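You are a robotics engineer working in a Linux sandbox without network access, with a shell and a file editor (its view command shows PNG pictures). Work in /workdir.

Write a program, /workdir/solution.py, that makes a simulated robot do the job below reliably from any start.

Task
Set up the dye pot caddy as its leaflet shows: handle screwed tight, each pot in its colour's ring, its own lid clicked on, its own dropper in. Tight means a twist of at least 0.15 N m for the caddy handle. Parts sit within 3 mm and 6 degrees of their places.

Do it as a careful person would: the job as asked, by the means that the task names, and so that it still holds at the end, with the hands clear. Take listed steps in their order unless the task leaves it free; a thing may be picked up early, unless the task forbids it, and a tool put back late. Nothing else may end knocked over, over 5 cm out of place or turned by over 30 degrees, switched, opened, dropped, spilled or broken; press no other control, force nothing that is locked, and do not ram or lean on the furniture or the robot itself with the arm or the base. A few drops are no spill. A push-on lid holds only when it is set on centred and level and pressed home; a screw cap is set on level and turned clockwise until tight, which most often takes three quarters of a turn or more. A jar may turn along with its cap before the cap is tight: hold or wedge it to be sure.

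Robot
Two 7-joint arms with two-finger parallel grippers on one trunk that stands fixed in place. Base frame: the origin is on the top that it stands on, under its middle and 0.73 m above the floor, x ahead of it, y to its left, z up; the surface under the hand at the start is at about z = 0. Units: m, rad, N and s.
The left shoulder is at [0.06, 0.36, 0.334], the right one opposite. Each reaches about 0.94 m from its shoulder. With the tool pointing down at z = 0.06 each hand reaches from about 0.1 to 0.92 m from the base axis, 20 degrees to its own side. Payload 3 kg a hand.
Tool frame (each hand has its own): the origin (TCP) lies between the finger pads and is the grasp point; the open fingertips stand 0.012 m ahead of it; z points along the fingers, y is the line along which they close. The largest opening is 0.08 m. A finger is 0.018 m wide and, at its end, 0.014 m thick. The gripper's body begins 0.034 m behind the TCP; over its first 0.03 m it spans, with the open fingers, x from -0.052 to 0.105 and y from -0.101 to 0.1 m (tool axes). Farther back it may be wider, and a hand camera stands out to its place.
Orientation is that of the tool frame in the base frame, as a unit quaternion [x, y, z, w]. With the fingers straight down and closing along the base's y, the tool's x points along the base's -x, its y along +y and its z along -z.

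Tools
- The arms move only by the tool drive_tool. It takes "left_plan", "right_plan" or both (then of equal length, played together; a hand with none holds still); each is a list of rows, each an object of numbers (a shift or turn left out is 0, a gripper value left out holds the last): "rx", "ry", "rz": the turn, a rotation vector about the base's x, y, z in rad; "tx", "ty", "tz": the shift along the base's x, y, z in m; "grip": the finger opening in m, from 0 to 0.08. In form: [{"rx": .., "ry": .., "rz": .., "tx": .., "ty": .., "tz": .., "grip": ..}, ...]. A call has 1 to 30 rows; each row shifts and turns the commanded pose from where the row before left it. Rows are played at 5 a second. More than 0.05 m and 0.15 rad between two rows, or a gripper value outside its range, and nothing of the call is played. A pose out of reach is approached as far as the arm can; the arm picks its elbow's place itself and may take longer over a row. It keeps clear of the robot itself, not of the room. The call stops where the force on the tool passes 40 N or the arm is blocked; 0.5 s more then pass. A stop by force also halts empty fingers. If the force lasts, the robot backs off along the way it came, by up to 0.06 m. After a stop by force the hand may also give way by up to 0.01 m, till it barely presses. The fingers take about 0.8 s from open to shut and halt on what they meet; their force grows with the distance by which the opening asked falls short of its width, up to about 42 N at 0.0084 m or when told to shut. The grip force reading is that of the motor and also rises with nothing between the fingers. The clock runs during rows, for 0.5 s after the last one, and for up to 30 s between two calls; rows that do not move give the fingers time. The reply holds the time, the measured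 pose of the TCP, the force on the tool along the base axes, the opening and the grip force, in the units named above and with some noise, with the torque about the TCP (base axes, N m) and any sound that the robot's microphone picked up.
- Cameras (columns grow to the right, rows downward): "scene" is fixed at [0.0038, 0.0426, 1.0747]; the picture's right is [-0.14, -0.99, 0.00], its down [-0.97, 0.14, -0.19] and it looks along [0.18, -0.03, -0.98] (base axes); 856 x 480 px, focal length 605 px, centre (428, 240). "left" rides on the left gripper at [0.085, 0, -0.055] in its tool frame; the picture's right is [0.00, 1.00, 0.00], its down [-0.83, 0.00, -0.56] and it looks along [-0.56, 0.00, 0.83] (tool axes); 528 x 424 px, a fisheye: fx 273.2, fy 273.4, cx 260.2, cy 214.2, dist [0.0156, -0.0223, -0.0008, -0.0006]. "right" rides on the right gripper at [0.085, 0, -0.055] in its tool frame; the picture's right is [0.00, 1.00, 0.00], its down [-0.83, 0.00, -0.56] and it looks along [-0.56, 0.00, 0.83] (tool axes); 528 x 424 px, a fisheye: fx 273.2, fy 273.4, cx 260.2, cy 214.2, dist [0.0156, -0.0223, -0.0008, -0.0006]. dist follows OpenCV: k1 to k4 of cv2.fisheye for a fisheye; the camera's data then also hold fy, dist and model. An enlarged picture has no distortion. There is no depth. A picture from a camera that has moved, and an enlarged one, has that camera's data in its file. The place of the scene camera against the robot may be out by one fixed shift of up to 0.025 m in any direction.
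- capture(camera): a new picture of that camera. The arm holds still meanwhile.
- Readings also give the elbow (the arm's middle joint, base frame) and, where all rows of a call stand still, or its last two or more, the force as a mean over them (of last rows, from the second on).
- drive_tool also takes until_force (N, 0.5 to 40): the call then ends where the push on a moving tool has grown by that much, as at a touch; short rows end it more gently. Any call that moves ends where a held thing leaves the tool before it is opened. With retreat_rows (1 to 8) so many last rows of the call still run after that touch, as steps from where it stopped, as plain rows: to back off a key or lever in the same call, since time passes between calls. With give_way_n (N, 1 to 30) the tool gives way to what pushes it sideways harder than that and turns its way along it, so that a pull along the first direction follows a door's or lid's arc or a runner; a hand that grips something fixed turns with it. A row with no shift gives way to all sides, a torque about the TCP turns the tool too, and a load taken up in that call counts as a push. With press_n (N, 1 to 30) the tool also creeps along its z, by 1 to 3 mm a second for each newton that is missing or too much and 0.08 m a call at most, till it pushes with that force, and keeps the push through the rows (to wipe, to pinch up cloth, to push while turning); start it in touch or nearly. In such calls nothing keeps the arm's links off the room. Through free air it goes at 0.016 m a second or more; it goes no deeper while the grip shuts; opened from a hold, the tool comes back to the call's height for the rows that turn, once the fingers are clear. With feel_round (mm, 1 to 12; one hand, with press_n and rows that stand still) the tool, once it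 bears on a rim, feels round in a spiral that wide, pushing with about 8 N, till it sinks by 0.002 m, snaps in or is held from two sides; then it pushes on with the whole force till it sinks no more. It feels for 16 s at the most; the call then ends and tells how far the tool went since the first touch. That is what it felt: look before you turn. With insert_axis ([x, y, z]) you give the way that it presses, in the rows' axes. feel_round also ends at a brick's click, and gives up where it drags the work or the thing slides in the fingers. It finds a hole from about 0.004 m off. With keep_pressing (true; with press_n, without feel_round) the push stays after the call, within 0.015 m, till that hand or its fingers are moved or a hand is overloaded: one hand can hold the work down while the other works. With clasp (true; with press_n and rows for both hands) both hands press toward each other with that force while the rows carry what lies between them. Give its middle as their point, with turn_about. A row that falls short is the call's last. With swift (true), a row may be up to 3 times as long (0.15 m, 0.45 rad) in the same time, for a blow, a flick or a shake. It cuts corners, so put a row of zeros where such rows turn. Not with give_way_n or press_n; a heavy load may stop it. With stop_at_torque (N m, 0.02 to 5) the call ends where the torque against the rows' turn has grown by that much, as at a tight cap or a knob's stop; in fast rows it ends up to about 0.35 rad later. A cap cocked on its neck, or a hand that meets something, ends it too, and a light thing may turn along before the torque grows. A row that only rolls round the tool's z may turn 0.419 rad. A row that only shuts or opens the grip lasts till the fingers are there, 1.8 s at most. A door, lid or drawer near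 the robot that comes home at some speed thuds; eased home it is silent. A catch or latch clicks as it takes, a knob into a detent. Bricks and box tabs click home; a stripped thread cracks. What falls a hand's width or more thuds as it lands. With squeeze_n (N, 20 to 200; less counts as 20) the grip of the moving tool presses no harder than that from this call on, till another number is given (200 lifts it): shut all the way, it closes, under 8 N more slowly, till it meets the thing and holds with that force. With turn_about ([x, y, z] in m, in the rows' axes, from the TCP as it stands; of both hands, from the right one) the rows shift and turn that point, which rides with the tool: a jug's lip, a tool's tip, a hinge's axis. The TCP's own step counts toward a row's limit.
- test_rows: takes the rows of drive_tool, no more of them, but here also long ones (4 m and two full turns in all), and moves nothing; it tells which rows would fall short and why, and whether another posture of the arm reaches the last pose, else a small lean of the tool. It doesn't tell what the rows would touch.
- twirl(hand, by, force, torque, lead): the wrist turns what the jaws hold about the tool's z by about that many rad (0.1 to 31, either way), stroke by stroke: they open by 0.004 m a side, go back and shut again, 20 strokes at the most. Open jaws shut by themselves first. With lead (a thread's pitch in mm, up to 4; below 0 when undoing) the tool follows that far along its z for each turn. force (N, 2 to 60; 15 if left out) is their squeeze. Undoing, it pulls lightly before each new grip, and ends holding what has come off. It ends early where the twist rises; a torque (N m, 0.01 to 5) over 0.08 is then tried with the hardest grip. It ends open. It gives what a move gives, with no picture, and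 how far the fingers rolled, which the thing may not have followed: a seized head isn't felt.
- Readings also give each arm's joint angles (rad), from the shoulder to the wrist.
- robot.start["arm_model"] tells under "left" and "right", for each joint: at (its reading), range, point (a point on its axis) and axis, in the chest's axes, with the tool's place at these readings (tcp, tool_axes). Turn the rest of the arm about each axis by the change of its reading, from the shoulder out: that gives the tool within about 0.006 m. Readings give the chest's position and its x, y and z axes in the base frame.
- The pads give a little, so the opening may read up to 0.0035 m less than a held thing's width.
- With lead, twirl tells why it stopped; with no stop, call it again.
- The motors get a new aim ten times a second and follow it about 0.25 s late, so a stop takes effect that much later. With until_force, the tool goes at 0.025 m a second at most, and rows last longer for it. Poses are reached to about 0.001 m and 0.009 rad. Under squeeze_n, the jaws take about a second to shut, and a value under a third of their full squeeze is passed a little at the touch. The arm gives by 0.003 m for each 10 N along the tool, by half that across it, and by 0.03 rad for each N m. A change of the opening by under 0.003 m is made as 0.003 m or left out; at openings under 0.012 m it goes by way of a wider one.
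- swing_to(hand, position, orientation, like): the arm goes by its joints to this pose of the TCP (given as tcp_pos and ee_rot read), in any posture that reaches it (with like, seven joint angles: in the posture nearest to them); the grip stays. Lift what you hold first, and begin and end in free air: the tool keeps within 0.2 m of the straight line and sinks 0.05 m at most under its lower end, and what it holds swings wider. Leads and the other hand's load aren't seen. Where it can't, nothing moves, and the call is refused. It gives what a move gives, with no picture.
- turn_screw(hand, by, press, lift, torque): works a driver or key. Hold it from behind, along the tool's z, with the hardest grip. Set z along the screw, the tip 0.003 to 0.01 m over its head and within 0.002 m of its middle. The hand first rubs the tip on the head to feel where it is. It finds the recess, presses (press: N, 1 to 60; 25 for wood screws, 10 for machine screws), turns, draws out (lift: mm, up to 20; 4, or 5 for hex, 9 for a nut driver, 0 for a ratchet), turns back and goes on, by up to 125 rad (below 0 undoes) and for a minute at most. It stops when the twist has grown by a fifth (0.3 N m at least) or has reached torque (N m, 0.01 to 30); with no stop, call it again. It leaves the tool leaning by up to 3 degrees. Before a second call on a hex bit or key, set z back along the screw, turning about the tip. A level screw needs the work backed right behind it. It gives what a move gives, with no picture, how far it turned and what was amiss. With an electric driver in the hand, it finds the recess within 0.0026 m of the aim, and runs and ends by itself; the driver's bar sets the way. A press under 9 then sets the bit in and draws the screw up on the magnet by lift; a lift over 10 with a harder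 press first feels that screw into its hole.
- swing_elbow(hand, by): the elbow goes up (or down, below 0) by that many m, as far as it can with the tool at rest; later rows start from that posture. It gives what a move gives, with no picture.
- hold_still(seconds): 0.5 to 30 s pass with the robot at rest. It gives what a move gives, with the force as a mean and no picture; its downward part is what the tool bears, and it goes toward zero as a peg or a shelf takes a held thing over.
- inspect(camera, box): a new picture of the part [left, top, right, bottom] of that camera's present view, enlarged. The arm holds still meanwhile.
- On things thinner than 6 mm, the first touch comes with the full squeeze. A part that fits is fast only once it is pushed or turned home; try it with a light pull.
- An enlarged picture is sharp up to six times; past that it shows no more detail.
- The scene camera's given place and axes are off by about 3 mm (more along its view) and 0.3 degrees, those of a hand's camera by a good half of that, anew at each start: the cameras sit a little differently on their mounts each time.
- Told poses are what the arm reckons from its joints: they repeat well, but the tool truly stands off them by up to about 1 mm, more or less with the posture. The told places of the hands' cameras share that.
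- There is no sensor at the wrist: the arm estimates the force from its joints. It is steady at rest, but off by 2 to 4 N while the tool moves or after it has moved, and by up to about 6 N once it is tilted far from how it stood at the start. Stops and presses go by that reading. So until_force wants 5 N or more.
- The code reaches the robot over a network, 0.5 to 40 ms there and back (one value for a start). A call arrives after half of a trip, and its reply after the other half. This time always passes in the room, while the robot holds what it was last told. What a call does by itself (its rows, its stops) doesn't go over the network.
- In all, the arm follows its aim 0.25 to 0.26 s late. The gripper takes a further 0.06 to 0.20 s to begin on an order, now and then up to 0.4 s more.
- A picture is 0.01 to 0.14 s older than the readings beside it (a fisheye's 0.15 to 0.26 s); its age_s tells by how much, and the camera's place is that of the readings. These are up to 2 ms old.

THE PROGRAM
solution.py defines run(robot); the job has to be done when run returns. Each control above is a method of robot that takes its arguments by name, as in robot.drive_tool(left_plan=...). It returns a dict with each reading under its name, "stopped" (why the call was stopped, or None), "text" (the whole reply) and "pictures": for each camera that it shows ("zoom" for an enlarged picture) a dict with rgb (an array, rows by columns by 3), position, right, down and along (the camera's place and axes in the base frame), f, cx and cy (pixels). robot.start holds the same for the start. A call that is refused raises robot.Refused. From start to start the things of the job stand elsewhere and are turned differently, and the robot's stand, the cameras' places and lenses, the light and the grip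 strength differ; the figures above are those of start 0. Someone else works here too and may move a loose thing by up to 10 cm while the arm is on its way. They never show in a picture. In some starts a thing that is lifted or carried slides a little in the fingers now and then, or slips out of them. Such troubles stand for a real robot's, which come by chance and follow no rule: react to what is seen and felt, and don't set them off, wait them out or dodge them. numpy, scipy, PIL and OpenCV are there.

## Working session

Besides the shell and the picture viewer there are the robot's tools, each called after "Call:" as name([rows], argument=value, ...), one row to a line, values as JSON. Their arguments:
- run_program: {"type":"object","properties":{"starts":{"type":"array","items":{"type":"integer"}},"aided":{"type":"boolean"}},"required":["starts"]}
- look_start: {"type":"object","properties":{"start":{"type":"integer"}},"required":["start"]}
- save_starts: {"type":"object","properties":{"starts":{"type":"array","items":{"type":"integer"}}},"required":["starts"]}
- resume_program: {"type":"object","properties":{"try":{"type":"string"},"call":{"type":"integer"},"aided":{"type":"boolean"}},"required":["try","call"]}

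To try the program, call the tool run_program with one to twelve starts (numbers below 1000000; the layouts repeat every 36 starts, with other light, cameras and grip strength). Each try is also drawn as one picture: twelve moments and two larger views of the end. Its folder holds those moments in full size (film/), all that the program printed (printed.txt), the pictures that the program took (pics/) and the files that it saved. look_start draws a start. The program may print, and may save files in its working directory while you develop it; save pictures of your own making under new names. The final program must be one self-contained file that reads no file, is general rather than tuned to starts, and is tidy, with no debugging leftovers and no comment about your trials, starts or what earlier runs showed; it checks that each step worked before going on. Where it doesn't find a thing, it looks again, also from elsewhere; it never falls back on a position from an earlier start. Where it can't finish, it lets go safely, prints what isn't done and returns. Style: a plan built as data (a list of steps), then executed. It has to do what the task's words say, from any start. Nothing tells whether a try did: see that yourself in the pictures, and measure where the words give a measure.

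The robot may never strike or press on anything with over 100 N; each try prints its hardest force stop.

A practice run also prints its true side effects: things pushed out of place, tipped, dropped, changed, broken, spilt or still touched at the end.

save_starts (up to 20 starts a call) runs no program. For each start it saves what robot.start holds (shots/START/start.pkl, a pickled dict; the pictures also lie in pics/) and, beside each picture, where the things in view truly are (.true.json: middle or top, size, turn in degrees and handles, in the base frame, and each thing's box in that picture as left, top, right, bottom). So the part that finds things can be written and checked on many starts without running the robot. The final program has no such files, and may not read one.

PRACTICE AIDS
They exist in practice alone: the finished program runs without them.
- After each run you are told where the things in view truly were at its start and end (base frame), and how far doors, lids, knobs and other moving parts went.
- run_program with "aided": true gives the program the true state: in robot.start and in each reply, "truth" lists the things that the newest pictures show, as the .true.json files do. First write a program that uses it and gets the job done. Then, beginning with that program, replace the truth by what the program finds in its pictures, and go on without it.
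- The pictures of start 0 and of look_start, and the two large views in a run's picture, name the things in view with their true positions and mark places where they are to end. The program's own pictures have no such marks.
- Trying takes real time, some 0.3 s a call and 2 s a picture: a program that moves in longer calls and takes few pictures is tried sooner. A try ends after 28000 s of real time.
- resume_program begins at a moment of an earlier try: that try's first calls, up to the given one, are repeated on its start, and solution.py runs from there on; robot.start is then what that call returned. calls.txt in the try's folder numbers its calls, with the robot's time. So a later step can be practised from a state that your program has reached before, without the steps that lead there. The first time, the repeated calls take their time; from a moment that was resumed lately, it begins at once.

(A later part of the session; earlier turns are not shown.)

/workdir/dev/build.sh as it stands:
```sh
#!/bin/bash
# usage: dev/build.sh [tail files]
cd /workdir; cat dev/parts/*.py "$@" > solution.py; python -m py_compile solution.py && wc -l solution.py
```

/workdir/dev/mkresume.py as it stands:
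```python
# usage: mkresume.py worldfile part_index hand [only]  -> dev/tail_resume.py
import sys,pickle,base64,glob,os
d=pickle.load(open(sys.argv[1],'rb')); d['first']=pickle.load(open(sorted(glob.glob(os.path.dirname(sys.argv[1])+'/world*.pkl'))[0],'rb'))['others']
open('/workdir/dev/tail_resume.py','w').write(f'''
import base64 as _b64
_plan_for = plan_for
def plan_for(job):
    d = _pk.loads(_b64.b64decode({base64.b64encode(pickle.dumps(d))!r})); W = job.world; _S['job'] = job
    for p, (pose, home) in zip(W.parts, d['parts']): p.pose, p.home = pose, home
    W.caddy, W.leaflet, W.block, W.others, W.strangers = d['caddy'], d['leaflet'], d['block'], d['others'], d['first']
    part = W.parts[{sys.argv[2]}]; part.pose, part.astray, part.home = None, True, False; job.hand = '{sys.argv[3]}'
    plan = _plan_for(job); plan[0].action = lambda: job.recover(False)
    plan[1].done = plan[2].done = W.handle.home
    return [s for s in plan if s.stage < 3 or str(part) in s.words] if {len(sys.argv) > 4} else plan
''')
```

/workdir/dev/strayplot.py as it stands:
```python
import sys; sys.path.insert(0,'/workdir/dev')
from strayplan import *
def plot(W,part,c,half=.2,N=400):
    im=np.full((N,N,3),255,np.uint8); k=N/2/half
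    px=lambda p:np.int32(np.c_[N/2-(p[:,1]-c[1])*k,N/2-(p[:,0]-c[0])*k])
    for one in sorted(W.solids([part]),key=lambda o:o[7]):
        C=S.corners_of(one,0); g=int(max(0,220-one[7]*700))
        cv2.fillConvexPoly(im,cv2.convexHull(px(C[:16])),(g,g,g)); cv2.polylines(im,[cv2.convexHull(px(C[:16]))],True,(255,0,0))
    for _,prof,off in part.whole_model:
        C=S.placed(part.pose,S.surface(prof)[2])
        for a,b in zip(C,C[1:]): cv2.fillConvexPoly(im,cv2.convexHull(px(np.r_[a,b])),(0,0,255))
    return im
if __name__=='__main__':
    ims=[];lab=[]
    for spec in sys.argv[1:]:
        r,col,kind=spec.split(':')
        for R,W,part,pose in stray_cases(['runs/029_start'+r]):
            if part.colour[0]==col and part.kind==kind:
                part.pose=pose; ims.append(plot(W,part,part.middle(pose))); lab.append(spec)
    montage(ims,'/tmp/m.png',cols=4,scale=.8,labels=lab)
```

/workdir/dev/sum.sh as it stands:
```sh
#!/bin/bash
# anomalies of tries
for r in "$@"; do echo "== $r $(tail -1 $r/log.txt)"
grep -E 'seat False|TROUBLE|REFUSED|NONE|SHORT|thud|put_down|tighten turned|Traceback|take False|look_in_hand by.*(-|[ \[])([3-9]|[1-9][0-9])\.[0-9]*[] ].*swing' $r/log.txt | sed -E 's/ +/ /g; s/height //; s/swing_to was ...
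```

```bash
cd /workdir; sed -n '/hunt /,$p' runs/039_start343/log.txt | grep -vE 'swing [lr] dq|inspect|capture' | sed -E 's/ +/ /g' | cut -c1-170 | head -48; python dev/mkresume.py runs/038_start350/world247.pkl 2 left only; dev/build.sh dev/tail.py dev/tail_resume.py
```

```text
 35 620.9 hunt blue pot astray 
 35 620.9 survey wH:H rP:H yP:H gP:H bP:[ 0.503 -0.101]L rL:[ 0.234 -0.268] yL:[ 0.28 -0.448] gL:[0.171 0.17 ] bL:[ 0.178 -0.419] rD:[0.403 0.009] yD:[0.406 0.103] gD:[ 0
 35 620.9 fit_part ========== blue pot
 35 620.9 take blue pot 54 options
 38 634.5 test_rows r 
 38 634.5 take_stance right yaw 6 tilt -10 roll 0 cost 2.27 q [ 0.76 0.21 -0.21 2.51 -0.12 0.27 0.56] 
 39 636.1 drive r [ 0.006 0.0003 -0.036 -0.0023 0.0018 0.0007] -> p [ 0.4927 -0.1026 0.0851] F [ 2. 0. -0.] gap 0.0799 
 40 639.2 drive r [ 0.0075 0.0011 -0.0424 -0.0025 0.0018 0.0027] {'until_force': 9} -> p [ 0.5 -0.1015 0.0427] F [2. 1. 0.] gap 0.0799 
 41 641.2 drive r [0 0 0 0 0 0] {'squeeze_n': 25} -> p [ 0.5 -0.1014 0.0428] F [2. 1. 0.] gap 0.0572 
 42 642.9 drive r [-0.0136 -0.0017 0.0787 0.0044 -0.0038 -0.0028] -> p [ 0.4865 -0.1029 0.121 ] F [1. 2. 0.] gap 0.0572 
 43 642.9 look_in_hand by [0. 0. 0.] swing 0.0 lean 90.2 score 0.49 0.54 0.43 0.19 0.22 0.24 0.21 0.53 0.49 0.58 0.46 0.51 0.33 0.47 0.48 0.36 0.48 0.19 0.48 0.24 0.22 0.
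 43 642.9 take True 
 43 642.9 put_down [ 0.3795 -0.2918 0.023 ] lean 86
 45 645.3 test_rows r 
 45 645.3 take_stance right yaw -45 tilt 35 roll 4 cost 0.15 q [-0.01 -0.11 0.03 2.59 0.53 1.14 0.43] 
 48 646.3 look_in_hand by [0. 0. 0.] swing 0.0 lean 86.1 score 0.54 0.58 0.55 0.41 0.36 0.25 0.23 0.49 0.53 0.61 0.52 0.45 0.08 0.37 0.53 0.59 0.51 0.59 0.48 0.51 0.27 0.
 49 648.7 drive r [-0.0004 -0.0003 -0.141 0.0016 -0.0016 -0.0003] -> p [ 0.4061 -0.2792 0.0511] F [-2. 0. 0.] gap 0.0572 
 50 650.2 drive r [ 0.0003 -0.0001 -0.0171 0.0016 -0.0016 -0.0003] {'until_force': 7} -> p [ 0.4069 -0.2797 0.0411] F [-1. -0. 1.] gap 0.0572 STOP: stopped in row 5 (righ
 51 651.3 drive r [0 0 0 0 0 0] -> p [ 0.4068 -0.2797 0.041 ] F [-2. -0. 0.] gap 0.0785 
 52 653.1 drive r [0.0001 0. 0.0801 0. 0. 0. ] -> p [ 0.4064 -0.2796 0.1211] F [-2. -0. -1.] gap 0.0785 
 52 653.1 take blue pot 7 options
 55 658.9 drive l [0 0 0 0 0 0] -> p [0.2082 0.8696 0.4967] F [-1. 0. 2.] gap 0.0641 
 58 662.8 test_rows l 
 58 662.8 take_stance left yaw 45 tilt 45 roll 0 cost 3.48 q [0.89 0.8 0.02 1.55 0.99 0.97 1.03] 
 61 663.9 look_at blue pot moved 7.7 score 0.94 0.45
 62 665.5 drive l [ 0.0057 -0.005 -0.0356 0.004 0.001 -0.0606] -> p [ 0.4182 -0.2641 0.0704] F [ 0. -1. 2.] gap 0.0641 
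 63 668.9 drive l [-0.0002 0.0001 -0.0441 -0.0029 -0.0041 -0.0036] {'until_force': 9} -> p [ 0.418 -0.2644 0.0263] F [-1. -3. 1.] gap 0.0641 
 64 668.9 look_at blue pot moved 0.2 score 0.94
 65 670.3 drive l [0 0 0 0 0 0] {'squeeze_n': 25} -> p [ 0.418 -0.2644 0.0263] F [-1. -3. 1.] gap 0.05 
 66 672.0 drive l [0. 0.0004 0.08 0.0012 0.001 0.0053] -> p [ 0.4179 -0.2639 0.1057] F [ 1. -1. 1.] gap 0.05 
 67 672.0 look_in_hand by [0. 0. 0.] swing 0.0 lean 85.9 score 0.89 0.89 0.43 0.38 0.00 0.00 0.00 0.88
 67 672.0 take True 
 69 678.3 test_rows l 
 69 678.3 take_stance left yaw -227 tilt -41 roll 0 cost 2.10 q [ 0.89 0.52 0.38 1.73 0.11 1.57 -2.72] 
 72 679.4 look_in_hand by [0. 0. 0.] swing 0.0 lean 0.3 score 0.90 0.90 0.48 0.43 0.36 0.31 0.25 0.88
 73 679.4 look_at_caddy [ 0.2407 -0.0867 -0.0001] -84.4 score 0.96
 74 681.5 drive l [-0.0006 -0.0002 -0.1157 0.0016 0.0045 -0. ] -> p [ 0.191 -0.1463 0.0784] F [-3. -1. -0.] gap 0.05 
 75 683.8 drive l [ 0.0004 -0.0006 -0.0307 -0.0036 -0.0009 -0. ] {'until_force': 7} -> p [ 0.1915 -0.1477 0.0544] F [-2. -0. -0.] gap 0.05 STOP: stopped in row 8 (left ha
 75 683.8 seat True height 0.7 mm, off [-0. -0.7] 
 76 684.9 drive l [0 0 0 0 0 0] -> p [ 0.1914 -0.1477 0.0543] F [-3. -0. -1.] gap 0.0641 
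 77 686.6 drive l [0.0001 0. 0.0801 0. 0. 0. ] -> p [ 0.1913 -0.1466 0.1338] F [-2. 0. -2.] gap 0.0641 
 78 686.6 check_home score 0.93 0.70
 78 686.6 fit_part done cpu 8.8
 78 686.6 finish ==========
 81 693.9 END cpu 20
2069 solution.py
```

Call:
resume_program(try="038_start350", call=260)

```text
start 350: the program ran to its end; ended at 540 s after 96 calls; force stops 0; side effects: none; picture: runs/040_start350/film.png
truly, at the start (base frame, m): pot caddy middle [0.335, 0.01, 0.019], turned -100.0 degrees; dye pot middle [0.392, -0.204, 0.029], turned 113.0 degrees; dropper middle [0.371, 0.219, 0.058], turned -92.0 degrees; dye pot middle [0.578, 0.272, 0.029], turned -6.0 degrees; dropper middle [0.371, 0.314, 0.058], turned -92.0 degrees; dye pot middle [0.287, -0.326, 0.029], turned 76.0 degrees; dropper middle [0.369, 0.171, 0.058], turned -92.0 degrees; dye pot middle [0.482, 0.415, 0.029], turned 119.0 degrees; dropper middle [0.371, 0.269, 0.058], turned -92.0 degrees; caddy handle middle [0.103, -0.115, 0.02], turned 146.0 degrees; pot lid middle [0.213, 0.238, 0.011], turned 142.0 degrees; pot lid middle [0.162, -0.237, 0.011], turned -146.0 degrees; pot lid middle [0.238, 0.357, 0.011], turned 125.0 degrees; pot lid middle [0.122, 0.008, 0.011], turned -170.0 degrees; dye pot caddy leaflet middle [0.574, -0.013, 0.133], turned -90.0 degrees; dropper block middle [0.37, 0.244, 0.02], turned -92.0 degrees
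truly, at the end (base frame, m): pot caddy middle [0.334, 0.01, 0.019], turned -99.0 degrees; dye pot middle [0.397, 0.056, 0.037], turned 59.0 degrees; dropper middle [0.371, 0.219, 0.058], turned -92.0 degrees; dye pot middle [0.38, -0.052, 0.037], turned 144.0 degrees; dropper middle [0.371, 0.314, 0.058], turned -92.0 degrees; dye pot middle [0.287, -0.326, 0.029], turned 76.0 degrees; dropper middle [0.369, 0.171, 0.058], turned -92.0 degrees; dye pot middle [0.482, 0.415, 0.029], turned 119.0 degrees; dropper middle [0.371, 0.269, 0.058], turned -92.0 degrees; caddy handle middle [0.334, 0.01, 0.091], turned 127.0 degrees; pot lid middle [0.213, 0.238, 0.011], turned 142.0 degrees; pot lid middle [0.162, -0.237, 0.011], turned -146.0 degrees; pot lid middle [0.238, 0.357, 0.011], turned 125.0 degrees; pot lid middle [0.122, 0.008, 0.011], turned -170.0 degrees
The caddy is set up.
```

```bash
cd /workdir; dev/build.sh dev/tail.py; awk '$1>=318 && $1<=333' runs/038_start355/log.txt | sed -E 's/ +/ /g' | cut -c1-200; awk '$1>=312 && $1<=345' runs/038_start359/log.txt | grep -v 'dq' | sed -E 's/ +/ /g' | cut -c1-150 | head -30
```

```text
2058 solution.py
 318 448.3 drive r [ 0.0128 0.0055 0.0788 -0.0019 -0.0014 -0.0011] -> p [ 0.3345 -0.2546 0.1062] F [ 1. -1. -1.] gap 0.0166 
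 319 448.3 inspect r {'box': [171, 167, 346, 342]} 
 319 448.3 look_in_hand by [0. 0. 0.] swing 0.0 lean 0.1 score 0.96 0.95 0.48 0.21 0.19 0.15 0.08 0.96
 319 448.3 take True 
 320 451.2 swing r dq 0.22 -> p [ 0.448 -0.0704 0.1953] F [ 2. -1. -1.] gap 0.0166 
 321 452.3 swing r dq 0.22 -> p [ 0.4479 -0.0704 0.1951] F [ 1. -1. -0.] gap 0.0166 
 322 453.4 swing r dq 0.22 -> p [ 0.4479 -0.0704 0.1951] F [ 1. -1. -0.] gap 0.0166 
 323 454.4 swing r dq 0.22 -> p [ 0.4479 -0.0704 0.1951] F [ 1. -1. -0.] gap 0.0166 
 323 454.4 travel TROUBLE the arm does not take the posture asked for
 324 455.5 swing r dq 0.25 -> p [ 0.4479 -0.0704 0.1951] F [ 1. -1. -0.] gap 0.0166 
 325 456.6 swing r dq 0.25 -> p [ 0.4479 -0.0704 0.1951] F [ 1. -1. -0.] gap 0.0166 
 326 457.7 swing r dq 0.25 -> p [ 0.4479 -0.0704 0.1951] F [ 1. -1. -0.] gap 0.0166 
 327 458.8 swing r dq 0.25 -> p [ 0.4479 -0.0704 0.1951] F [ 1. -1. -0.] gap 0.0166 
 327 458.8 travel TROUBLE the arm does not take the posture asked for
 328 461.0 swing r dq 0.08 -> p [ 0.4473 -0.0708 0.1949] F [ 1. -1. 0.] gap 0.0166 
 329 461.0 test_rows r 
 329 461.0 take_stance right yaw -169 tilt -10 roll -0 cost 0.20 q [ 0.41 0.09 0.21 2.32 0.07 0.9 -2.76] 
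 331 462.0 capture r 
 332 462.0 inspect r {'box': [171, 167, 346, 342]} 
 332 462.0 look_in_hand by [0. 0. 0.] swing 0.0 lean 0.1 score 0.94 0.92 0.33 0.34 0.29 0.23 0.18 0.90
 333 462.0 inspect r {'box': [197, 58, 322, 184]} 
 333 462.0 look_at_caddy [ 0.3781 -0.0366 -0.0001] -71.2 score 0.96
 312 446.4 test_rows l SHORT row 4, 5 (row 4: the arm would meet the robot's body; short by 0.016 m and 0.0 rad; no clear posture reaches the last pos
 314 447.8 test_rows l SHORT row 4, 5 (row 4: the arm would meet the robot's body; short by 0.02 m and 0.0 rad; no clear posture reaches the last pose
 316 449.6 test_rows l SHORT row 4, 5 (row 4: the arm would meet the robot's body; short by 0.018 m and 0.0 rad; no clear posture reaches the last pos
 318 451.5 test_rows l SHORT row 3, 4, 5 (row 3: the arm would meet the robot's body; short by 0.022 m and 0.0 rad; no clear posture reaches the last 
 318 451.5 take_stance NONE of 38 
 318 451.5 take False 
 318 451.5 take yellow lid 20 options
 320 453.2 test_rows l SHORT row 4, 5 (row 4: the arm would meet the robot's body; short by 0.009 m and 0.0 rad; no clear posture reaches the last pos
 322 455.2 test_rows l SHORT row 3, 4, 5 (row 3: the arm would meet the robot's body; short by 0.022 m and 0.0 rad; no clear posture reaches the last 
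 325 459.6 test_rows l SHORT row 4, 5 (row 4: the arm would meet the robot's body; short by 0.012 m and 0.0 rad; no clear posture reaches the last pos
 327 461.7 test_rows l SHORT row 4, 5 (row 4: the arm would meet the robot's body; short by 0.015 m and 0.0 rad; no clear posture reaches the last pos
 327 461.7 take_stance NONE of 20 
 327 461.7 take False 
 327 461.7 take yellow lid 8 options
 329 464.1 test_rows l SHORT row 3, 4, 5 (row 3: the arm would meet the robot's body; short by 0.022 m and 0.0 rad; no clear posture reaches the last 
 332 467.2 test_rows l SHORT row 3, 4, 5 (row 3: the arm would meet the robot's body; short by 0.022 m and 0.0 rad; no clear posture reaches the last 
 334 469.3 test_rows l SHORT row 4, 5 (row 4: the arm would meet the robot's body; short by 0.012 m and 0.0 rad; no clear posture reaches the last pos
 334 469.3 take_stance NONE of 8 
 334 469.3 take False 
 334 469.3 take yellow lid 59 options
 336 476.5 test_rows l SHORT row 5 (row 5: the arm would meet the robot's body; short by 0.005 m and 0.0 rad; no clear posture reaches the last pose f
 338 477.9 test_rows l SHORT row 5 (row 5: the arm would meet the robot's body; short by 0.004 m and 0.0 rad; no clear posture reaches the last pose f
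 340 479.3 test_rows l 
 340 479.3 take_stance left yaw -150 tilt -35 roll 0 cost 4.10 q [ 0.75 0.55 0.6 2.17 0.7 0.46 -1.98] 
 342 480.3 capture l 
 343 480.3 inspect l {'box': [200, 107, 322, 228]} 
 343 480.3 look_at yellow lid moved 1.1 score 0.93
 344 482.0 drive l [-0.0172 -0.011 -0.029 -0.0024 0.0047 0.002 ] -> p [ 0.126 -0.225 0.0662] F [ 3. -2. 0.] gap 0.0398 
 345 484.5 drive l [-0.022 -0.0132 -0.0364 0.0034 -0.0023 0.001 ] {'until_force': 9} -> p [ 0.1102 -0.2349 0.0398] F [ 4. -2. 1.] gap 0.0398 
```

Call:
run_program(starts=[360,361,362,363,364,365,366,367,368,369,370,371])

```text
start 360: the program ran to its end; ended at 649 s after 465 calls; force stops 0; side effects: none; picture: runs/041_start360/film.png
truly, at the start (base frame, m): pot caddy middle [0.341, -0.158, 0.019], turned 172.0 degrees; dye pot middle [0.242, -0.342, 0.029], turned 66.0 degrees; dropper middle [0.354, 0.223, 0.058], turned -108.0 degrees; dye pot middle [0.174, 0.129, 0.029], turned -117.0 degrees; dropper middle [0.382, 0.314, 0.058], turned -108.0 degrees; dye pot middle [0.158, -0.164, 0.029], turned 115.0 degrees; dropper middle [0.339, 0.177, 0.058], turned -108.0 degrees; dye pot middle [0.328, 0.07, 0.029], turned -75.0 degrees; dropper middle [0.368, 0.271, 0.058], turned -108.0 degrees; caddy handle middle [0.387, -0.393, 0.02], turned 63.0 degrees; pot lid middle [0.133, 0.24, 0.011], turned -135.0 degrees; pot lid middle [0.204, 0.041, 0.011], turned -83.0 degrees; pot lid middle [0.236, 0.373, 0.011], turned -150.0 degrees; pot lid middle [0.111, 0.024, 0.011], turned 32.0 degrees; dye pot caddy leaflet middle [0.576, -0.102, 0.133], turned -90.0 degrees; dropper block middle [0.36, 0.247, 0.02], turned -108.0 degrees
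truly, at the end (base frame, m): pot caddy middle [0.341, -0.158, 0.019], turned 173.0 degrees; dye pot middle [0.389, -0.219, 0.037], turned 14.0 degrees; dropper middle [0.389, -0.219, 0.072], turned -25.0 degrees; dye pot middle [0.279, -0.206, 0.037], turned 116.0 degrees; dropper middle [0.279, -0.206, 0.072], turned 5.0 degrees; dye pot middle [0.402, -0.11, 0.037], turned 145.0 degrees; dropper middle [0.403, -0.111, 0.072], turned -10.0 degrees; dye pot middle [0.293, -0.098, 0.037], turned 46.0 degrees; dropper middle [0.292, -0.098, 0.072], turned 5.0 degrees; caddy handle middle [0.341, -0.158, 0.091], turned 68.0 degrees; pot lid middle [0.389, -0.219, 0.068], turned -120.0 degrees; pot lid middle [0.279, -0.206, 0.068], turned 136.0 degrees; pot lid middle [0.402, -0.11, 0.068], turned -128.0 degrees; pot lid middle [0.293, -0.098, 0.068], turned 63.0 degrees
The caddy is set up.

start 361: the program ran to its end; ended at 587 s after 446 calls; force stops 0; side effects: none; picture: runs/041_start361/film.png
truly, at the start (base frame, m): pot caddy middle [0.283, 0.049, 0.019], turned 170.0 degrees; dye pot middle [0.435, -0.142, 0.029], turned 155.0 degrees; dropper middle [0.478, 0.171, 0.058], turned -89.0 degrees; dye pot middle [0.302, 0.287, 0.029], turned -133.0 degrees; dropper middle [0.475, 0.266, 0.058], turned -89.0 degrees; dye pot middle [0.342, -0.177, 0.029], turned -157.0 degrees; dropper middle [0.479, 0.123, 0.058], turned -89.0 degrees; dye pot middle [0.447, -0.012, 0.029], turned -106.0 degrees; dropper middle [0.476, 0.221, 0.058], turned -89.0 degrees; caddy handle middle [0.463, -0.306, 0.02], turned 85.0 degrees; pot lid middle [0.19, 0.243, 0.011], turned -55.0 degrees; pot lid middle [0.266, -0.32, 0.011], turned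 -76.0 degrees; pot lid middle [0.469, 0.385, 0.011], turned -103.0 degrees; pot lid middle [0.571, -0.31, 0.011], turned -165.0 degrees; dye pot caddy leaflet middle [0.624, -0.01, 0.133], turned -90.0 degrees; dropper block middle [0.476, 0.195, 0.02], turned -89.0 degrees
truly, at the end (base frame, m): pot caddy middle [0.283, 0.048, 0.019], turned 172.0 degrees; dye pot middle [0.33, -0.014, 0.037], turned 167.0 degrees; dropper middle [0.33, -0.015, 0.072], turned 144.0 degrees; dye pot middle [0.221, 0.002, 0.037], turned 180.0 degrees; dropper middle [0.221, 0.002, 0.072], turned -172.0 degrees; dye pot middle [0.345, 0.096, 0.037], turned -113.0 degrees; dropper middle [0.345, 0.096, 0.072], turned -51.0 degrees; dye pot middle [0.236, 0.111, 0.037], turned -70.0 degrees; dropper middle [0.237, 0.111, 0.072], turned -104.0 degrees; caddy handle middle [0.283, 0.048, 0.091], turned 7.0 degrees; pot lid middle [0.33, -0.014, 0.068], turned -57.0 degrees; pot lid middle [0.221, 0.002, 0.068], turned 35.0 degrees; pot lid middle [0.345, 0.096, 0.068], turned 24.0 degrees; pot lid middle [0.236, 0.111, 0.068], turned 65.0 degrees
The caddy is set up.

start 362: the program ran to its end; ended at 725 s after 508 calls; force stops 0; side effects: none; picture: runs/041_start362/film.png
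truly, at the start (base frame, m): pot caddy middle [0.365, -0.023, 0.019], turned -84.0 degrees; dye pot middle [0.393, -0.31, 0.029], turned 156.0 degrees; dropper middle [0.397, 0.214, 0.058], turned -81.0 degrees; dye pot middle [0.56, 0.288, 0.029], turned -118.0 degrees; dropper middle [0.381, 0.307, 0.058], turned -81.0 degrees; dye pot middle [0.381, -0.184, 0.029], turned -146.0 degrees; dropper middle [0.405, 0.167, 0.058], turned -81.0 degrees; dye pot middle [0.276, 0.16, 0.029], turned 24.0 degrees; dropper middle [0.389, 0.263, 0.058], turned -81.0 degrees; caddy handle middle [0.447, -0.393, 0.02], turned 0.0 degrees; pot lid middle [0.163, 0.147, 0.011], turned -163.0 degrees; pot lid middle [0.19, -0.079, 0.011], turned -132.0 degrees; pot lid middle [0.189, 0.268, 0.011], turned 79.0 degrees; pot lid middle [0.238, -0.32, 0.011], turned 60.0 degrees; dye pot caddy leaflet middle [0.612, -0.074, 0.133], turned -92.0 degrees; dropper block middle [0.392, 0.238, 0.02], turned -81.0 degrees
truly, at the end (base frame, m): pot caddy middle [0.366, -0.02, 0.019], turned -83.0 degrees; dye pot middle [0.414, 0.041, 0.037], turned -146.0 degrees; dropper middle [0.415, 0.042, 0.072], turned -7.0 degrees; dye pot middle [0.427, -0.069, 0.037], turned -170.0 degrees; dropper middle [0.427, -0.069, 0.072], turned 158.0 degrees; dye pot middle [0.306, 0.027, 0.037], turned -79.0 degrees; dropper middle [0.306, 0.028, 0.072], turned 24.0 degrees; dye pot middle [0.318, -0.082, 0.037], turned -22.0 degrees; dropper middle [0.318, -0.083, 0.072], turned -149.0 degrees; caddy handle middle [0.366, -0.02, 0.091], turned -60.0 degrees; pot lid middle [0.414, 0.041, 0.068], turned -150.0 degrees; pot lid middle [0.427, -0.069, 0.068], turned -103.0 degrees; pot lid middle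 [0.306, 0.027, 0.068], turned -40.0 degrees; pot lid middle [0.318, -0.082, 0.068], turned -159.0 degrees
click the yellow lid on: the yellow lid is not where it was
The caddy is set up.

start 363: the program ran to its end; ended at 793 s after 564 calls; force stops 0; side effects: none; picture: runs/041_start363/film.png
truly, at the start (base frame, m): pot caddy middle [0.193, -0.091, 0.019], turned -17.0 degrees; dye pot middle [0.151, -0.265, 0.029], turned -163.0 degrees; dropper middle [0.412, 0.088, 0.058], turned -73.0 degrees; dye pot middle [0.284, 0.13, 0.029], turned 52.0 degrees; dropper middle [0.382, 0.178, 0.058], turned -73.0 degrees; dye pot middle [0.465, -0.368, 0.029], turned 96.0 degrees; dropper middle [0.426, 0.042, 0.058], turned -73.0 degrees; dye pot middle [0.104, 0.139, 0.029], turned 34.0 degrees; dropper middle [0.396, 0.135, 0.058], turned -73.0 degrees; caddy handle middle [0.348, -0.43, 0.02], turned 3.0 degrees; pot lid middle [0.421, -0.143, 0.011], turned -10.0 degrees; pot lid middle [0.185, -0.352, 0.011], turned -176.0 degrees; pot lid middle [0.387, 0.291, 0.011], turned 120.0 degrees; pot lid middle [0.273, -0.267, 0.011], turned -20.0 degrees; dye pot caddy leaflet middle [0.599, -0.071, 0.133], turned -94.0 degrees; dropper block middle [0.403, 0.111, 0.02], turned -73.0 degrees
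truly, at the end (base frame, m): pot caddy middle [0.194, -0.089, 0.019], turned -16.0 degrees; dye pot middle [0.156, -0.021, 0.037], turned -157.0 degrees; dropper middle [0.156, -0.021, 0.072], turned 174.0 degrees; dye pot middle [0.262, -0.052, 0.037], turned 51.0 degrees; dropper middle [0.262, -0.052, 0.072], turned -179.0 degrees; dye pot middle [0.127, -0.127, 0.037], turned 165.0 degrees; dropper middle [0.127, -0.127, 0.072], turned -59.0 degrees; dye pot middle [0.233, -0.157, 0.037], turned 18.0 degrees; dropper middle [0.232, -0.157, 0.072], turned -149.0 degrees; caddy handle middle [0.194, -0.089, 0.091], turned -53.0 degrees; pot lid middle [0.156, -0.021, 0.068], turned 131.0 degrees; pot lid middle [0.262, -0.052, 0.068], turned 167.0 degrees; pot lid middle [0.127, -0.127, 0.068], turned 100.0 degrees; pot lid middle [0.233, -0.157, 0.068], turned -110.0 degrees
The caddy is set up.

start 364: the program ran to its end; ended at 720 s after 502 calls; force stops 0; side effects: none; picture: runs/041_start364/film.png
truly, at the start (base frame, m): pot caddy middle [0.204, -0.062, 0.019], turned 102.0 degrees; dye pot middle [0.403, -0.151, 0.029], turned 174.0 degrees; dropper middle [0.426, 0.099, 0.058], turned -94.0 degrees; dye pot middle [0.323, 0.295, 0.029], turned 143.0 degrees; dropper middle [0.431, 0.194, 0.058], turned -94.0 degrees; dye pot middle [0.458, -0.447, 0.029], turned -124.0 degrees; dropper middle [0.422, 0.051, 0.058], turned -94.0 degrees; dye pot middle [0.556, 0.178, 0.029], turned -83.0 degrees; dropper middle [0.428, 0.149, 0.058], turned -94.0 degrees; caddy handle middle [0.325, -0.345, 0.02], turned 77.0 degrees; pot lid middle [0.41, -0.071, 0.011], turned -93.0 degrees; pot lid middle [0.433, -0.295, 0.011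], turned 156.0 degrees; pot lid middle [0.216, 0.185, 0.011], turned -54.0 degrees; pot lid middle [0.35, -0.518, 0.011], turned 145.0 degrees; dye pot caddy leaflet middle [0.617, -0.13, 0.133], turned -88.0 degrees; dropper block middle [0.426, 0.123, 0.02], turned -94.0 degrees
truly, at the end (base frame, m): pot caddy middle [0.204, -0.062, 0.019], turned 102.0 degrees; dye pot middle [0.162, -0.127, 0.037], turned 6.0 degrees; dropper middle [0.162, -0.127, 0.072], turned -97.0 degrees; dye pot middle [0.139, -0.021, 0.037], turned -168.0 degrees; dropper middle [0.139, -0.021, 0.072], turned -82.0 degrees; dye pot middle [0.269, -0.103, 0.037], turned -135.0 degrees; dropper middle [0.269, -0.104, 0.072], turned 151.0 degrees; dye pot middle [0.247, 0.003, 0.037], turned -130.0 degrees; dropper middle [0.247, 0.003, 0.072], turned -82.0 degrees; caddy handle middle [0.204, -0.062, 0.091], turned 31.0 degrees; pot lid middle [0.162, -0.127, 0.068], turned 131.0 degrees; pot lid middle [0.139, -0.021, 0.068], turned 131.0 degrees; pot lid middle [0.269, -0.103, 0.068], turned -11.0 degrees; pot lid middle [0.247, 0.003, 0.068], turned 98.0 degrees
set the yellow pot in its ring: the yellow pot is not where it was
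The caddy is set up.

start 365: the program ran to its end; ended at 632 s after 477 calls; force stops 0; side effects: none; picture: runs/041_start365/film.png
truly, at the start (base frame, m): pot caddy middle [0.389, 0.015, 0.019], turned -87.0 degrees; dye pot middle [0.199, -0.332, 0.029], turned 125.0 degrees; dropper middle [0.419, 0.259, 0.058], turned -95.0 degrees; dye pot middle [0.206, 0.192, 0.029], turned -121.0 degrees; dropper middle [0.425, 0.353, 0.058], turned -95.0 degrees; dye pot middle [0.488, -0.285, 0.029], turned -71.0 degrees; dropper middle [0.415, 0.211, 0.058], turned -95.0 degrees; dye pot middle [0.314, 0.175, 0.029], turned -40.0 degrees; dropper middle [0.422, 0.309, 0.058], turned -95.0 degrees; caddy handle middle [0.175, -0.198, 0.02], turned -45.0 degrees; pot lid middle [0.326, 0.355, 0.011], turned -151.0 degrees; pot lid middle [0.148, -0.043, 0.011], turned 95.0 degrees; pot lid middle [0.119, 0.247, 0.011], turned 10.0 degrees; pot lid middle [0.333, -0.181, 0.011], turned -61.0 degrees; dye pot caddy leaflet middle [0.608, -0.019, 0.133], turned -90.0 degrees; dropper block middle [0.419, 0.283, 0.02], turned -95.0 degrees
truly, at the end (base frame, m): pot caddy middle [0.389, 0.016, 0.019], turned -86.0 degrees; dye pot middle [0.44, 0.076, 0.037], turned 137.0 degrees; dropper middle [0.44, 0.076, 0.072], turned -113.0 degrees; dye pot middle [0.448, -0.034, 0.037], turned -139.0 degrees; dropper middle [0.448, -0.034, 0.072], turned -60.0 degrees; dye pot middle [0.33, 0.066, 0.037], turned 8.0 degrees; dropper middle [0.33, 0.067, 0.072], turned -37.0 degrees; dye pot middle [0.339, -0.042, 0.037], turned -29.0 degrees; dropper middle [0.34, -0.042, 0.072], turned -120.0 degrees; caddy handle middle [0.389, 0.016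, 0.091], turned 59.0 degrees; pot lid middle [0.44, 0.076, 0.068], turned 26.0 degrees; pot lid middle [0.448, -0.034, 0.068], turned 24.0 degrees; pot lid middle [0.33, 0.066, 0.068], turned -107.0 degrees; pot lid middle [0.339, -0.042, 0.068], turned 175.0 degrees
The caddy is set up.

start 366: the program ran to its end; ended at 593 s after 434 calls; force stops 0; side effects: none; picture: runs/041_start366/film.png
truly, at the start (base frame, m): pot caddy middle [0.396, -0.119, 0.019], turned 171.0 degrees; dropper middle [0.473, 0.092, 0.058], turned -81.0 degrees; dye pot middle [0.326, 0.356, 0.029], turned 175.0 degrees; dropper middle [0.456, 0.185, 0.058], turned -81.0 degrees; dropper middle [0.48, 0.044, 0.058], turned -81.0 degrees; dye pot middle [0.236, 0.296, 0.029], turned -19.0 degrees; dropper middle [0.464, 0.141, 0.058], turned -81.0 degrees; caddy handle middle [0.44, -0.325, 0.02], turned 79.0 degrees; pot lid middle [0.288, 0.088, 0.011], turned 4.0 degrees; pot lid middle [0.392, -0.497, 0.011], turned 3.0 degrees; pot lid middle [0.226, -0.01, 0.011], turned 77.0 degrees; dye pot caddy leaflet middle [0.624, -0.11, 0.133], turned -90.0 degrees; dropper block middle [0.467, 0.115, 0.02], turned -81.0 degrees
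truly, at the end (base frame, m): pot caddy middle [0.395, -0.118, 0.019], turned 171.0 degrees; dye pot middle [0.441, -0.181, 0.037], turned -4.0 degrees; dropper middle [0.442, -0.182, 0.072], turned 143.0 degrees; dye pot middle [0.333, -0.164, 0.037], turned -20.0 degrees; dropper middle [0.334, -0.164, 0.072], turned -14.0 degrees; dye pot middle [0.457, -0.073, 0.037], turned 51.0 degrees; dropper middle [0.457, -0.073, 0.072], turned -157.0 degrees; dye pot middle [0.35, -0.055, 0.037], turned -170.0 degrees; dropper middle [0.349, -0.055, 0.072], turned -22.0 degrees; caddy handle middle [0.395, -0.118, 0.091], turned -1.0 degrees; pot lid middle [0.441, -0.181, 0.068], turned 17.0 degrees; pot lid middle [0.333, -0.164, 0.068], turned 159.0 degrees; pot lid middle [0.457, -0.073, 0.068], turned -18.0 degrees; pot lid middle [0.35, -0.055, 0.068], turned -149.0 degrees
The caddy is set up.

start 367: the program ran to its end; ended at 694 s after 495 calls; force stops 0; side effects: none; picture: runs/041_start367/film.png
truly, at the start (base frame, m): pot caddy middle [0.289, 0.104, 0.019], turned 12.0 degrees; dye pot middle [0.451, -0.253, 0.029], turned 119.0 degrees; dropper middle [0.462, 0.257, 0.058], turned -92.0 degrees; dye pot middle [0.339, 0.405, 0.029], turned 62.0 degrees; dropper middle [0.463, 0.352, 0.058], turned -92.0 degrees; dye pot middle [0.381, -0.09, 0.029], turned 96.0 degrees; dropper middle [0.46, 0.209, 0.058], turned -92.0 degrees; dye pot middle [0.647, 0.271, 0.029], turned 21.0 degrees; dropper middle [0.462, 0.307, 0.058], turned -92.0 degrees; caddy handle middle [0.428, -0.388, 0.02], turned -11.0 degrees; pot lid middle [0.464, 0.09, 0.011], turned -132.0 degrees; pot lid middle [0.327, 0.304, 0.011], turned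 89.0 degrees; dye pot caddy leaflet middle [0.617, -0.026, 0.133], turned -90.0 degrees; white two-by-three brick middle [0.353, 0.651, 0.012], turned 88.0 degrees; dropper block middle [0.461, 0.281, 0.02], turned -92.0 degrees; blue two-by-four brick middle [0.29, 0.677, 0.012], turned 88.0 degrees
truly, at the end (base frame, m): pot caddy middle [0.287, 0.104, 0.019], turned 14.0 degrees; dye pot middle [0.221, 0.146, 0.037], turned -167.0 degrees; dropper middle [0.221, 0.145, 0.072], turned -78.0 degrees; dye pot middle [0.328, 0.17, 0.037], turned -172.0 degrees; dropper middle [0.328, 0.17, 0.072], turned 20.0 degrees; dye pot middle [0.247, 0.037, 0.037], turned -2.0 degrees; dropper middle [0.247, 0.037, 0.072], turned -138.0 degrees; dye pot middle [0.354, 0.064, 0.037], turned -114.0 degrees; dropper middle [0.355, 0.063, 0.072], turned -48.0 degrees; caddy handle middle [0.287, 0.104, 0.091], turned 21.0 degrees; pot lid middle [0.221, 0.146, 0.068], turned -5.0 degrees; pot lid middle [0.328, 0.17, 0.068], turned 27.0 degrees; pot lid middle [0.247, 0.037, 0.068], turned 58.0 degrees; pot lid middle [0.354, 0.064, 0.068], turned -45.0 degrees
The caddy is set up.

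start 368: the program ran to its end; ended at 621 s after 458 calls; force stops 0; side effects: none; picture: runs/041_start368/film.png
truly, at the start (base frame, m): pot caddy middle [0.35, 0.09, 0.019], turned -90.0 degrees; dye pot middle [0.444, -0.072, 0.029], turned 18.0 degrees; dropper middle [0.435, 0.313, 0.058], turned -93.0 degrees; dye pot middle [0.161, 0.129, 0.029], turned 103.0 degrees; dropper middle [0.438, 0.408, 0.058], turned -93.0 degrees; dye pot middle [0.299, -0.175, 0.029], turned 171.0 degrees; dropper middle [0.433, 0.265, 0.058], turned -93.0 degrees; dye pot middle [0.228, 0.401, 0.029], turned 52.0 degrees; dropper middle [0.437, 0.363, 0.058], turned -93.0 degrees; caddy handle middle [0.462, -0.258, 0.02], turned 84.0 degrees; pot lid middle [0.135, 0.032, 0.011], turned 105.0 degrees; pot lid middle [0.316, -0.088, 0.011], turned 36.0 degrees; pot lid middle [0.342, 0.253, 0.011], turned 6.0 degrees; pot lid middle [0.181, -0.087, 0.011], turned 135.0 degrees; dye pot caddy leaflet middle [0.624, 0.092, 0.133], turned -90.0 degrees; dropper block middle [0.435, 0.337, 0.02], turned -93.0 degrees
truly, at the end (base frame, m): pot caddy middle [0.349, 0.091, 0.019], turned -88.0 degrees; dye pot middle [0.401, 0.148, 0.037], turned 73.0 degrees; dropper middle [0.402, 0.149, 0.072], turned 14.0 degrees; dye pot middle [0.408, 0.038, 0.037], turned 70.0 degrees; dropper middle [0.408, 0.038, 0.072], turned -91.0 degrees; dye pot middle [0.292, 0.144, 0.037], turned -141.0 degrees; dropper middle [0.292, 0.144, 0.072], turned -8.0 degrees; dye pot middle [0.297, 0.034, 0.037], turned -21.0 degrees; dropper middle [0.297, 0.034, 0.072], turned -90.0 degrees; caddy handle middle [0.349, 0.091, 0.091], turned -29.0 degrees; pot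 lid middle [0.401, 0.148, 0.068], turned 78.0 degrees; pot lid middle [0.408, 0.038, 0.068], turned -22.0 degrees; pot lid middle [0.292, 0.144, 0.068], turned 114.0 degrees; pot lid middle [0.297, 0.034, 0.068], turned 9.0 degrees
The caddy is set up.

start 369: the program ran to its end; ended at 564 s after 436 calls; force stops 0; side effects: none; picture: runs/041_start369/film.png
truly, at the start (base frame, m): pot caddy middle [0.385, 0.132, 0.019], turned -178.0 degrees; dye pot middle [0.305, -0.05, 0.029], turned -14.0 degrees; dropper middle [0.468, 0.33, 0.058], turned -96.0 degrees; dye pot middle [0.146, 0.157, 0.029], turned -177.0 degrees; dropper middle [0.476, 0.424, 0.058], turned -96.0 degrees; dye pot middle [0.358, -0.198, 0.029], turned -180.0 degrees; dropper middle [0.464, 0.281, 0.058], turned -96.0 degrees; dye pot middle [0.219, 0.265, 0.029], turned -61.0 degrees; dropper middle [0.472, 0.379, 0.058], turned -96.0 degrees; caddy handle middle [0.44, -0.057, 0.02], turned 100.0 degrees; pot lid middle [0.137, 0.057, 0.011], turned 105.0 degrees; pot lid middle [0.078, -0.195, 0.011], turned 96.0 degrees; pot lid middle [0.355, 0.465, 0.011], turned -112.0 degrees; pot lid middle [0.143, -0.085, 0.011], turned -78.0 degrees; dye pot caddy leaflet middle [0.625, 0.171, 0.133], turned -90.0 degrees; dropper block middle [0.469, 0.354, 0.02], turned -96.0 degrees
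truly, at the end (base frame, m): pot caddy middle [0.385, 0.132, 0.019], turned -177.0 degrees; dye pot middle [0.444, 0.08, 0.037], turned -85.0 degrees; dropper middle [0.444, 0.08, 0.072], turned -55.0 degrees; dye pot middle [0.334, 0.075, 0.037], turned 88.0 degrees; dropper middle [0.334, 0.075, 0.072], turned -2.0 degrees; dye pot middle [0.438, 0.19, 0.037], turned -123.0 degrees; dropper middle [0.438, 0.19, 0.072], turned -152.0 degrees; dye pot middle [0.328, 0.183, 0.037], turned 177.0 degrees; dropper middle [0.328, 0.183, 0.072], turned -115.0 degrees; caddy handle middle [0.385, 0.132, 0.091], turned -64.0 degrees; pot lid middle [0.444, 0.08, 0.068], turned 26.0 degrees; pot lid middle [0.334, 0.075, 0.068], turned -148.0 degrees; pot lid middle [0.438, 0.19, 0.068], turned -123.0 degrees; pot lid middle [0.328, 0.183, 0.068], turned 33.0 degrees
The caddy is set up.

start 370: the program ran to its end; ended at 665 s after 487 calls; force stops 0; side effects: none; picture: runs/041_start370/film.png
truly, at the start (base frame, m): pot caddy middle [0.266, 0.155, 0.019], turned -76.0 degrees; dye pot middle [0.231, -0.131, 0.029], turned -76.0 degrees; dropper middle [0.42, 0.361, 0.058], turned -87.0 degrees; dye pot middle [0.534, 0.446, 0.029], turned 34.0 degrees; dropper middle [0.413, 0.455, 0.058], turned -87.0 degrees; dye pot middle [0.078, -0.185, 0.029], turned -98.0 degrees; dropper middle [0.423, 0.312, 0.058], turned -87.0 degrees; dye pot middle [0.327, 0.355, 0.029], turned -44.0 degrees; dropper middle [0.416, 0.41, 0.058], turned -87.0 degrees; caddy handle middle [0.428, 0.017, 0.02], turned 92.0 degrees; pot lid middle [0.249, 0.498, 0.011], turned -169.0 degrees; pot lid middle [0.501, -0.191, 0.011], turned -17.0 degrees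; pot lid middle [0.06, 0.235, 0.011], turned 105.0 degrees; pot lid middle [0.244, -0.041, 0.011], turned -104.0 degrees; dye pot caddy leaflet middle [0.574, 0.14, 0.133], turned -90.0 degrees; dropper block middle [0.417, 0.384, 0.02], turned -87.0 degrees
truly, at the end (base frame, m): pot caddy middle [0.266, 0.154, 0.019], turned -76.0 degrees; dye pot middle [0.306, 0.22, 0.037], turned -101.0 degrees; dropper middle [0.306, 0.22, 0.072], turned 49.0 degrees; dye pot middle [0.334, 0.113, 0.037], turned 12.0 degrees; dropper middle [0.334, 0.112, 0.072], turned 116.0 degrees; dye pot middle [0.199, 0.194, 0.037], turned 59.0 degrees; dropper middle [0.199, 0.194, 0.072], turned -35.0 degrees; dye pot middle [0.227, 0.086, 0.037], turned 18.0 degrees; dropper middle [0.226, 0.086, 0.072], turned -177.0 degrees; caddy handle middle [0.266, 0.154, 0.091], turned 179.0 degrees; pot lid middle [0.306, 0.22, 0.068], turned 156.0 degrees; pot lid middle [0.334, 0.113, 0.068], turned -122.0 degrees; pot lid middle [0.199, 0.194, 0.068], turned 73.0 degrees; pot lid middle [0.227, 0.086, 0.068], turned 131.0 degrees
The caddy is set up.

start 371: the program ran to its end; ended at 703 s after 510 calls; force stops 0; side effects: none; picture: runs/041_start371/film.png
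truly, at the start (base frame, m): pot caddy middle [0.353, -0.092, 0.019], turned -91.0 degrees; dye pot middle [0.419, -0.31, 0.029], turned -168.0 degrees; dropper middle [0.401, 0.107, 0.058], turned -83.0 degrees; dye pot middle [0.324, 0.353, 0.029], turned 8.0 degrees; dropper middle [0.388, 0.2, 0.058], turned -83.0 degrees; dye pot middle [0.31, -0.29, 0.029], turned 50.0 degrees; dropper middle [0.406, 0.059, 0.058], turned -83.0 degrees; dye pot middle [0.575, 0.125, 0.029], turned 11.0 degrees; dropper middle [0.394, 0.156, 0.058], turned -83.0 degrees; caddy handle middle [0.501, -0.473, 0.02], turned 115.0 degrees; pot lid middle [0.127, 0.153, 0.011], turned 116.0 degrees; pot lid middle [0.208, -0.444, 0.011], turned -5.0 degrees; pot lid middle [0.155, 0.013, 0.011], turned 177.0 degrees; pot lid middle [0.125, -0.107, 0.011], turned 85.0 degrees; dye pot caddy leaflet middle [0.574, -0.137, 0.133], turned -91.0 degrees; dropper block middle [0.396, 0.13, 0.02], turned -83.0 degrees
truly, at the end (base frame, m): pot caddy middle [0.352, -0.093, 0.019], turned -90.0 degrees; dye pot middle [0.407, -0.037, 0.037], turned -108.0 degrees; dropper middle [0.407, -0.037, 0.072], turned -8.0 degrees; dye pot middle [0.407, -0.148, 0.037], turned 166.0 degrees; dropper middle [0.408, -0.148, 0.072], turned -98.0 degrees; dye pot middle [0.297, -0.039, 0.037], turned 108.0 degrees; dropper middle [0.298, -0.039, 0.072], turned -16.0 degrees; dye pot middle [0.298, -0.149, 0.037], turned 162.0 degrees; dropper middle [0.298, -0.149, 0.072], turned -158.0 degrees; caddy handle middle [0.352, -0.093, 0.091], turned 151.0 degrees; pot lid middle [0.407, -0.037, 0.068], turned -147.0 degrees; pot lid middle [0.407, -0.148, 0.068], turned 17.0 degrees; pot lid middle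 [0.297, -0.039, 0.068], turned -41.0 degrees; pot lid middle [0.298, -0.149, 0.068], turned -56.0 degrees
The caddy is set up.
```

```bash
cd /workdir; cp -r dev/parts dev/parts_041; W=70 dev/sum.sh runs/041_* | sed -E 's/[0-9]+ take_stance NONE of 0 \|//g; s/[0-9]+ put_down [^|]*\|//g; s/[0-9]+ test_rows . SHORT[^|]*\|/S/g; s/[0-9]+ travel TROUBLE the arm does not[^|]*\|/P/g' | cut -c1-500; for r in runs/038_* runs/041_*; do sed -n '/tighten =====/,/tighten turned/p' $r/log.txt | grep -E 'stop_at_torque|tighten turned' | sed -E 's/.*drive . \[.* (-[0-9.]+) *\] .*stopped in row ([0-9]+).*/\1@\2/; s/.*drive . \[.* (-[0-9.]+) *\] .*/\1/; s/.*turned/T/' | sed -E 's/(\.[0-9])[0-9]+/\1/' | tr '\n' ' '; echo; done
```

```text
== runs/041_start360  465  649.2 END cpu 70
132 tighten turned 19.1 |SSSS243 take_stance NONE of 58 |243 take False |SSSS251 take_stance NONE of 33 |251 take False |
== runs/041_start361  445  587.2 END cpu 65
42 REFUSED it found no way there|137 tighten turned 19.1 |
== runs/041_start362  506  725.3 END cpu 95
53 travel TROUBLE there is no clear way for the arm|53 travel TROUBLE there is no clear way for the arm|53 travel TROUBLE there is no clear way for the arm|53 travel TROUBLE there is no clear way for the arm|53 take_stance NONE of 135 |53 take False |53 travel TROUBLE there is no clear way for the arm|53 travel TROUBLE there is no clear way for the arm|53 travel TROUBLE there is no clear way for the arm|53 travel TROUBLE there is no clear way for the arm|53 take_stance NONE of 111 |53 take False
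== runs/041_start363  560  793.0 END cpu 86
133 tighten turned 19.1 |SSSS142 take_stance NONE of 15 |142 take False |SSSP158 take_stance NONE of 11 |158 take False |SSSS171 take_stance NONE of 7 |171 take False |SSS185 take_stance NONE of 3 |185 take False |188 REFUSED it found no way there|189 REFUSED it found no way there|190 REFUSED it found no way there|191 REFUSED it found no way there|PSSSS
== runs/041_start364  500  720.2 END cpu 91
42 REFUSED it found no way there|43 REFUSED it found no way there|131 tighten turned 19.1 |167 look_at TROUBLE the yellow pot is not where it was score 0.27|
== runs/041_start365  475  632.3 END cpu 69
45 REFUSED it found no way there|132 tighten turned 19.0 |SSS309 REFUSED it found no way there|
== runs/041_start366  433  593.2 END cpu 64
41 REFUSED it found no way there|128 tighten turned 19.0 |
== runs/041_start367  495  693.8 END cpu 77
146 tighten turned 19.2 |334 travel TROUBLE there is no clear way for the arm|334 take_stance NONE of 1 |334 take False |
== runs/041_start368  457  620.8 END cpu 67
41 REFUSED it found no way there|141 tighten turned 19.2 |
== runs/041_start369  436  563.8 END cpu 61
128 tighten turned 19.0 |
== runs/041_start370  487  665.4 END cpu 71
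127 tighten turned 19.2 |SS
== runs/041_start371  510  703.2 END cpu 69
162 tighten turned 19.0 |PP
-4.5 -4.5 -4.5 -4.1 -2.8@3 -1.@16 -1.@6 -0.2 T 19.1  
-4.5 -1.@14 -0.@15 -1. -4.5 -3.8 -1.@12 -1.@3 -1.@4 -0.2 T 19.2  
-4.5 -4.5 -4.5 -4.1 -2.8@11 -1.@5 -1.@2 -0.2 T 19.0  
-4.5 -4.5 -4.5 -4.1 -2.8@12 -1.@4 -0.2 T 19.0  
-0.@4 -1. -4.5 -4.5 -4.5 -2.5@3 -1. -1.0@5 -1. -2.8@5 -1.@3 -0.@3 -1.@3 -1.@3 -1.@3 -0.2 T 19.1  
-4.5 -4.5 -4.5 -4.1 -2.8@11 -1.@4 -1.@3 -1.@3 -0.2 T 19.1  
-4.5 -4.5 -4.5 -4.1 -2.8@6 -1.@9 -1.@3 -1.@5 -0.2 T 19.1  
-4.5 -4.5 -4.5 -4.1 -2.8@14 -1.@3 -0.2 T 19.1  
-4.5 -4.5 -4.5 -4.1 -0.@12 -1.@5 -0.2 T 19.1  
-4.5 -4.5 -4.5 -4.1 -0.@12 -0.@3 -0.2 T 19.0  
-4.5 -4.5 -4.5 -4.1 -2.@11 -0.@6 -0.2 T 19.1  
-4.5 -4.5 -4.5 -4.1@8 -1. -1.7 -2.8@12 -1.@3 -1.@2 -0.2 T 19.0  
-4.5 -4.5 -4.5 -4.1 -2.8@13 -1.@2 -0.2 T 19.1  
-4.5 -4.5 -4.5 -4.1 -1.@12 -0.@3 -1.@2 -2.@2 -0.2 T 19.1  
-4.5 -4.5 -4.5 -4.1 -2.8@13 -1.@3 -0.2 T 19.1  
-4.5 -4.5 -4.5 -4.1 -2.8@12 -1.@3 -0.2 T 19.1  
-4.5 -4.5 -4.5 -4.1 -2.8@11 -0.@6 -0.2 T 19.1  
-4.5 -4.5 -4.5 -4.1 -0.@13 -0.@2 -0.2 T 19.0  
-4.5 -4.5 -4.5 -4.1 -2.8@13 -1.@2 -0.2 T 19.0  
-4.5 -4.5@3 -1. -4.5 -4.5 -2.8 -1.@14 -0.@3 -0.2 T 19.2  
-4.5 -4.5 -4.5@9 -1. -4.5 -1.1 -2.8@15 -1.@3 -0.2 T 19.2  
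-4.5 -4.5 -4.5 -4.1 -2.8@13 -1.@2 -0.2 T 19.0  
-4.5 -4.5 -4.5 -4.1 -2.8@12 -1.@5 -0.2 T 19.2  
-4.5@4 -1. -4.5@6 -1. -4.5@5 -1. -4.5 -4.5 -3.0 -0.@12 -0.@3 -0.@2 -0.2 T 19.0  
```

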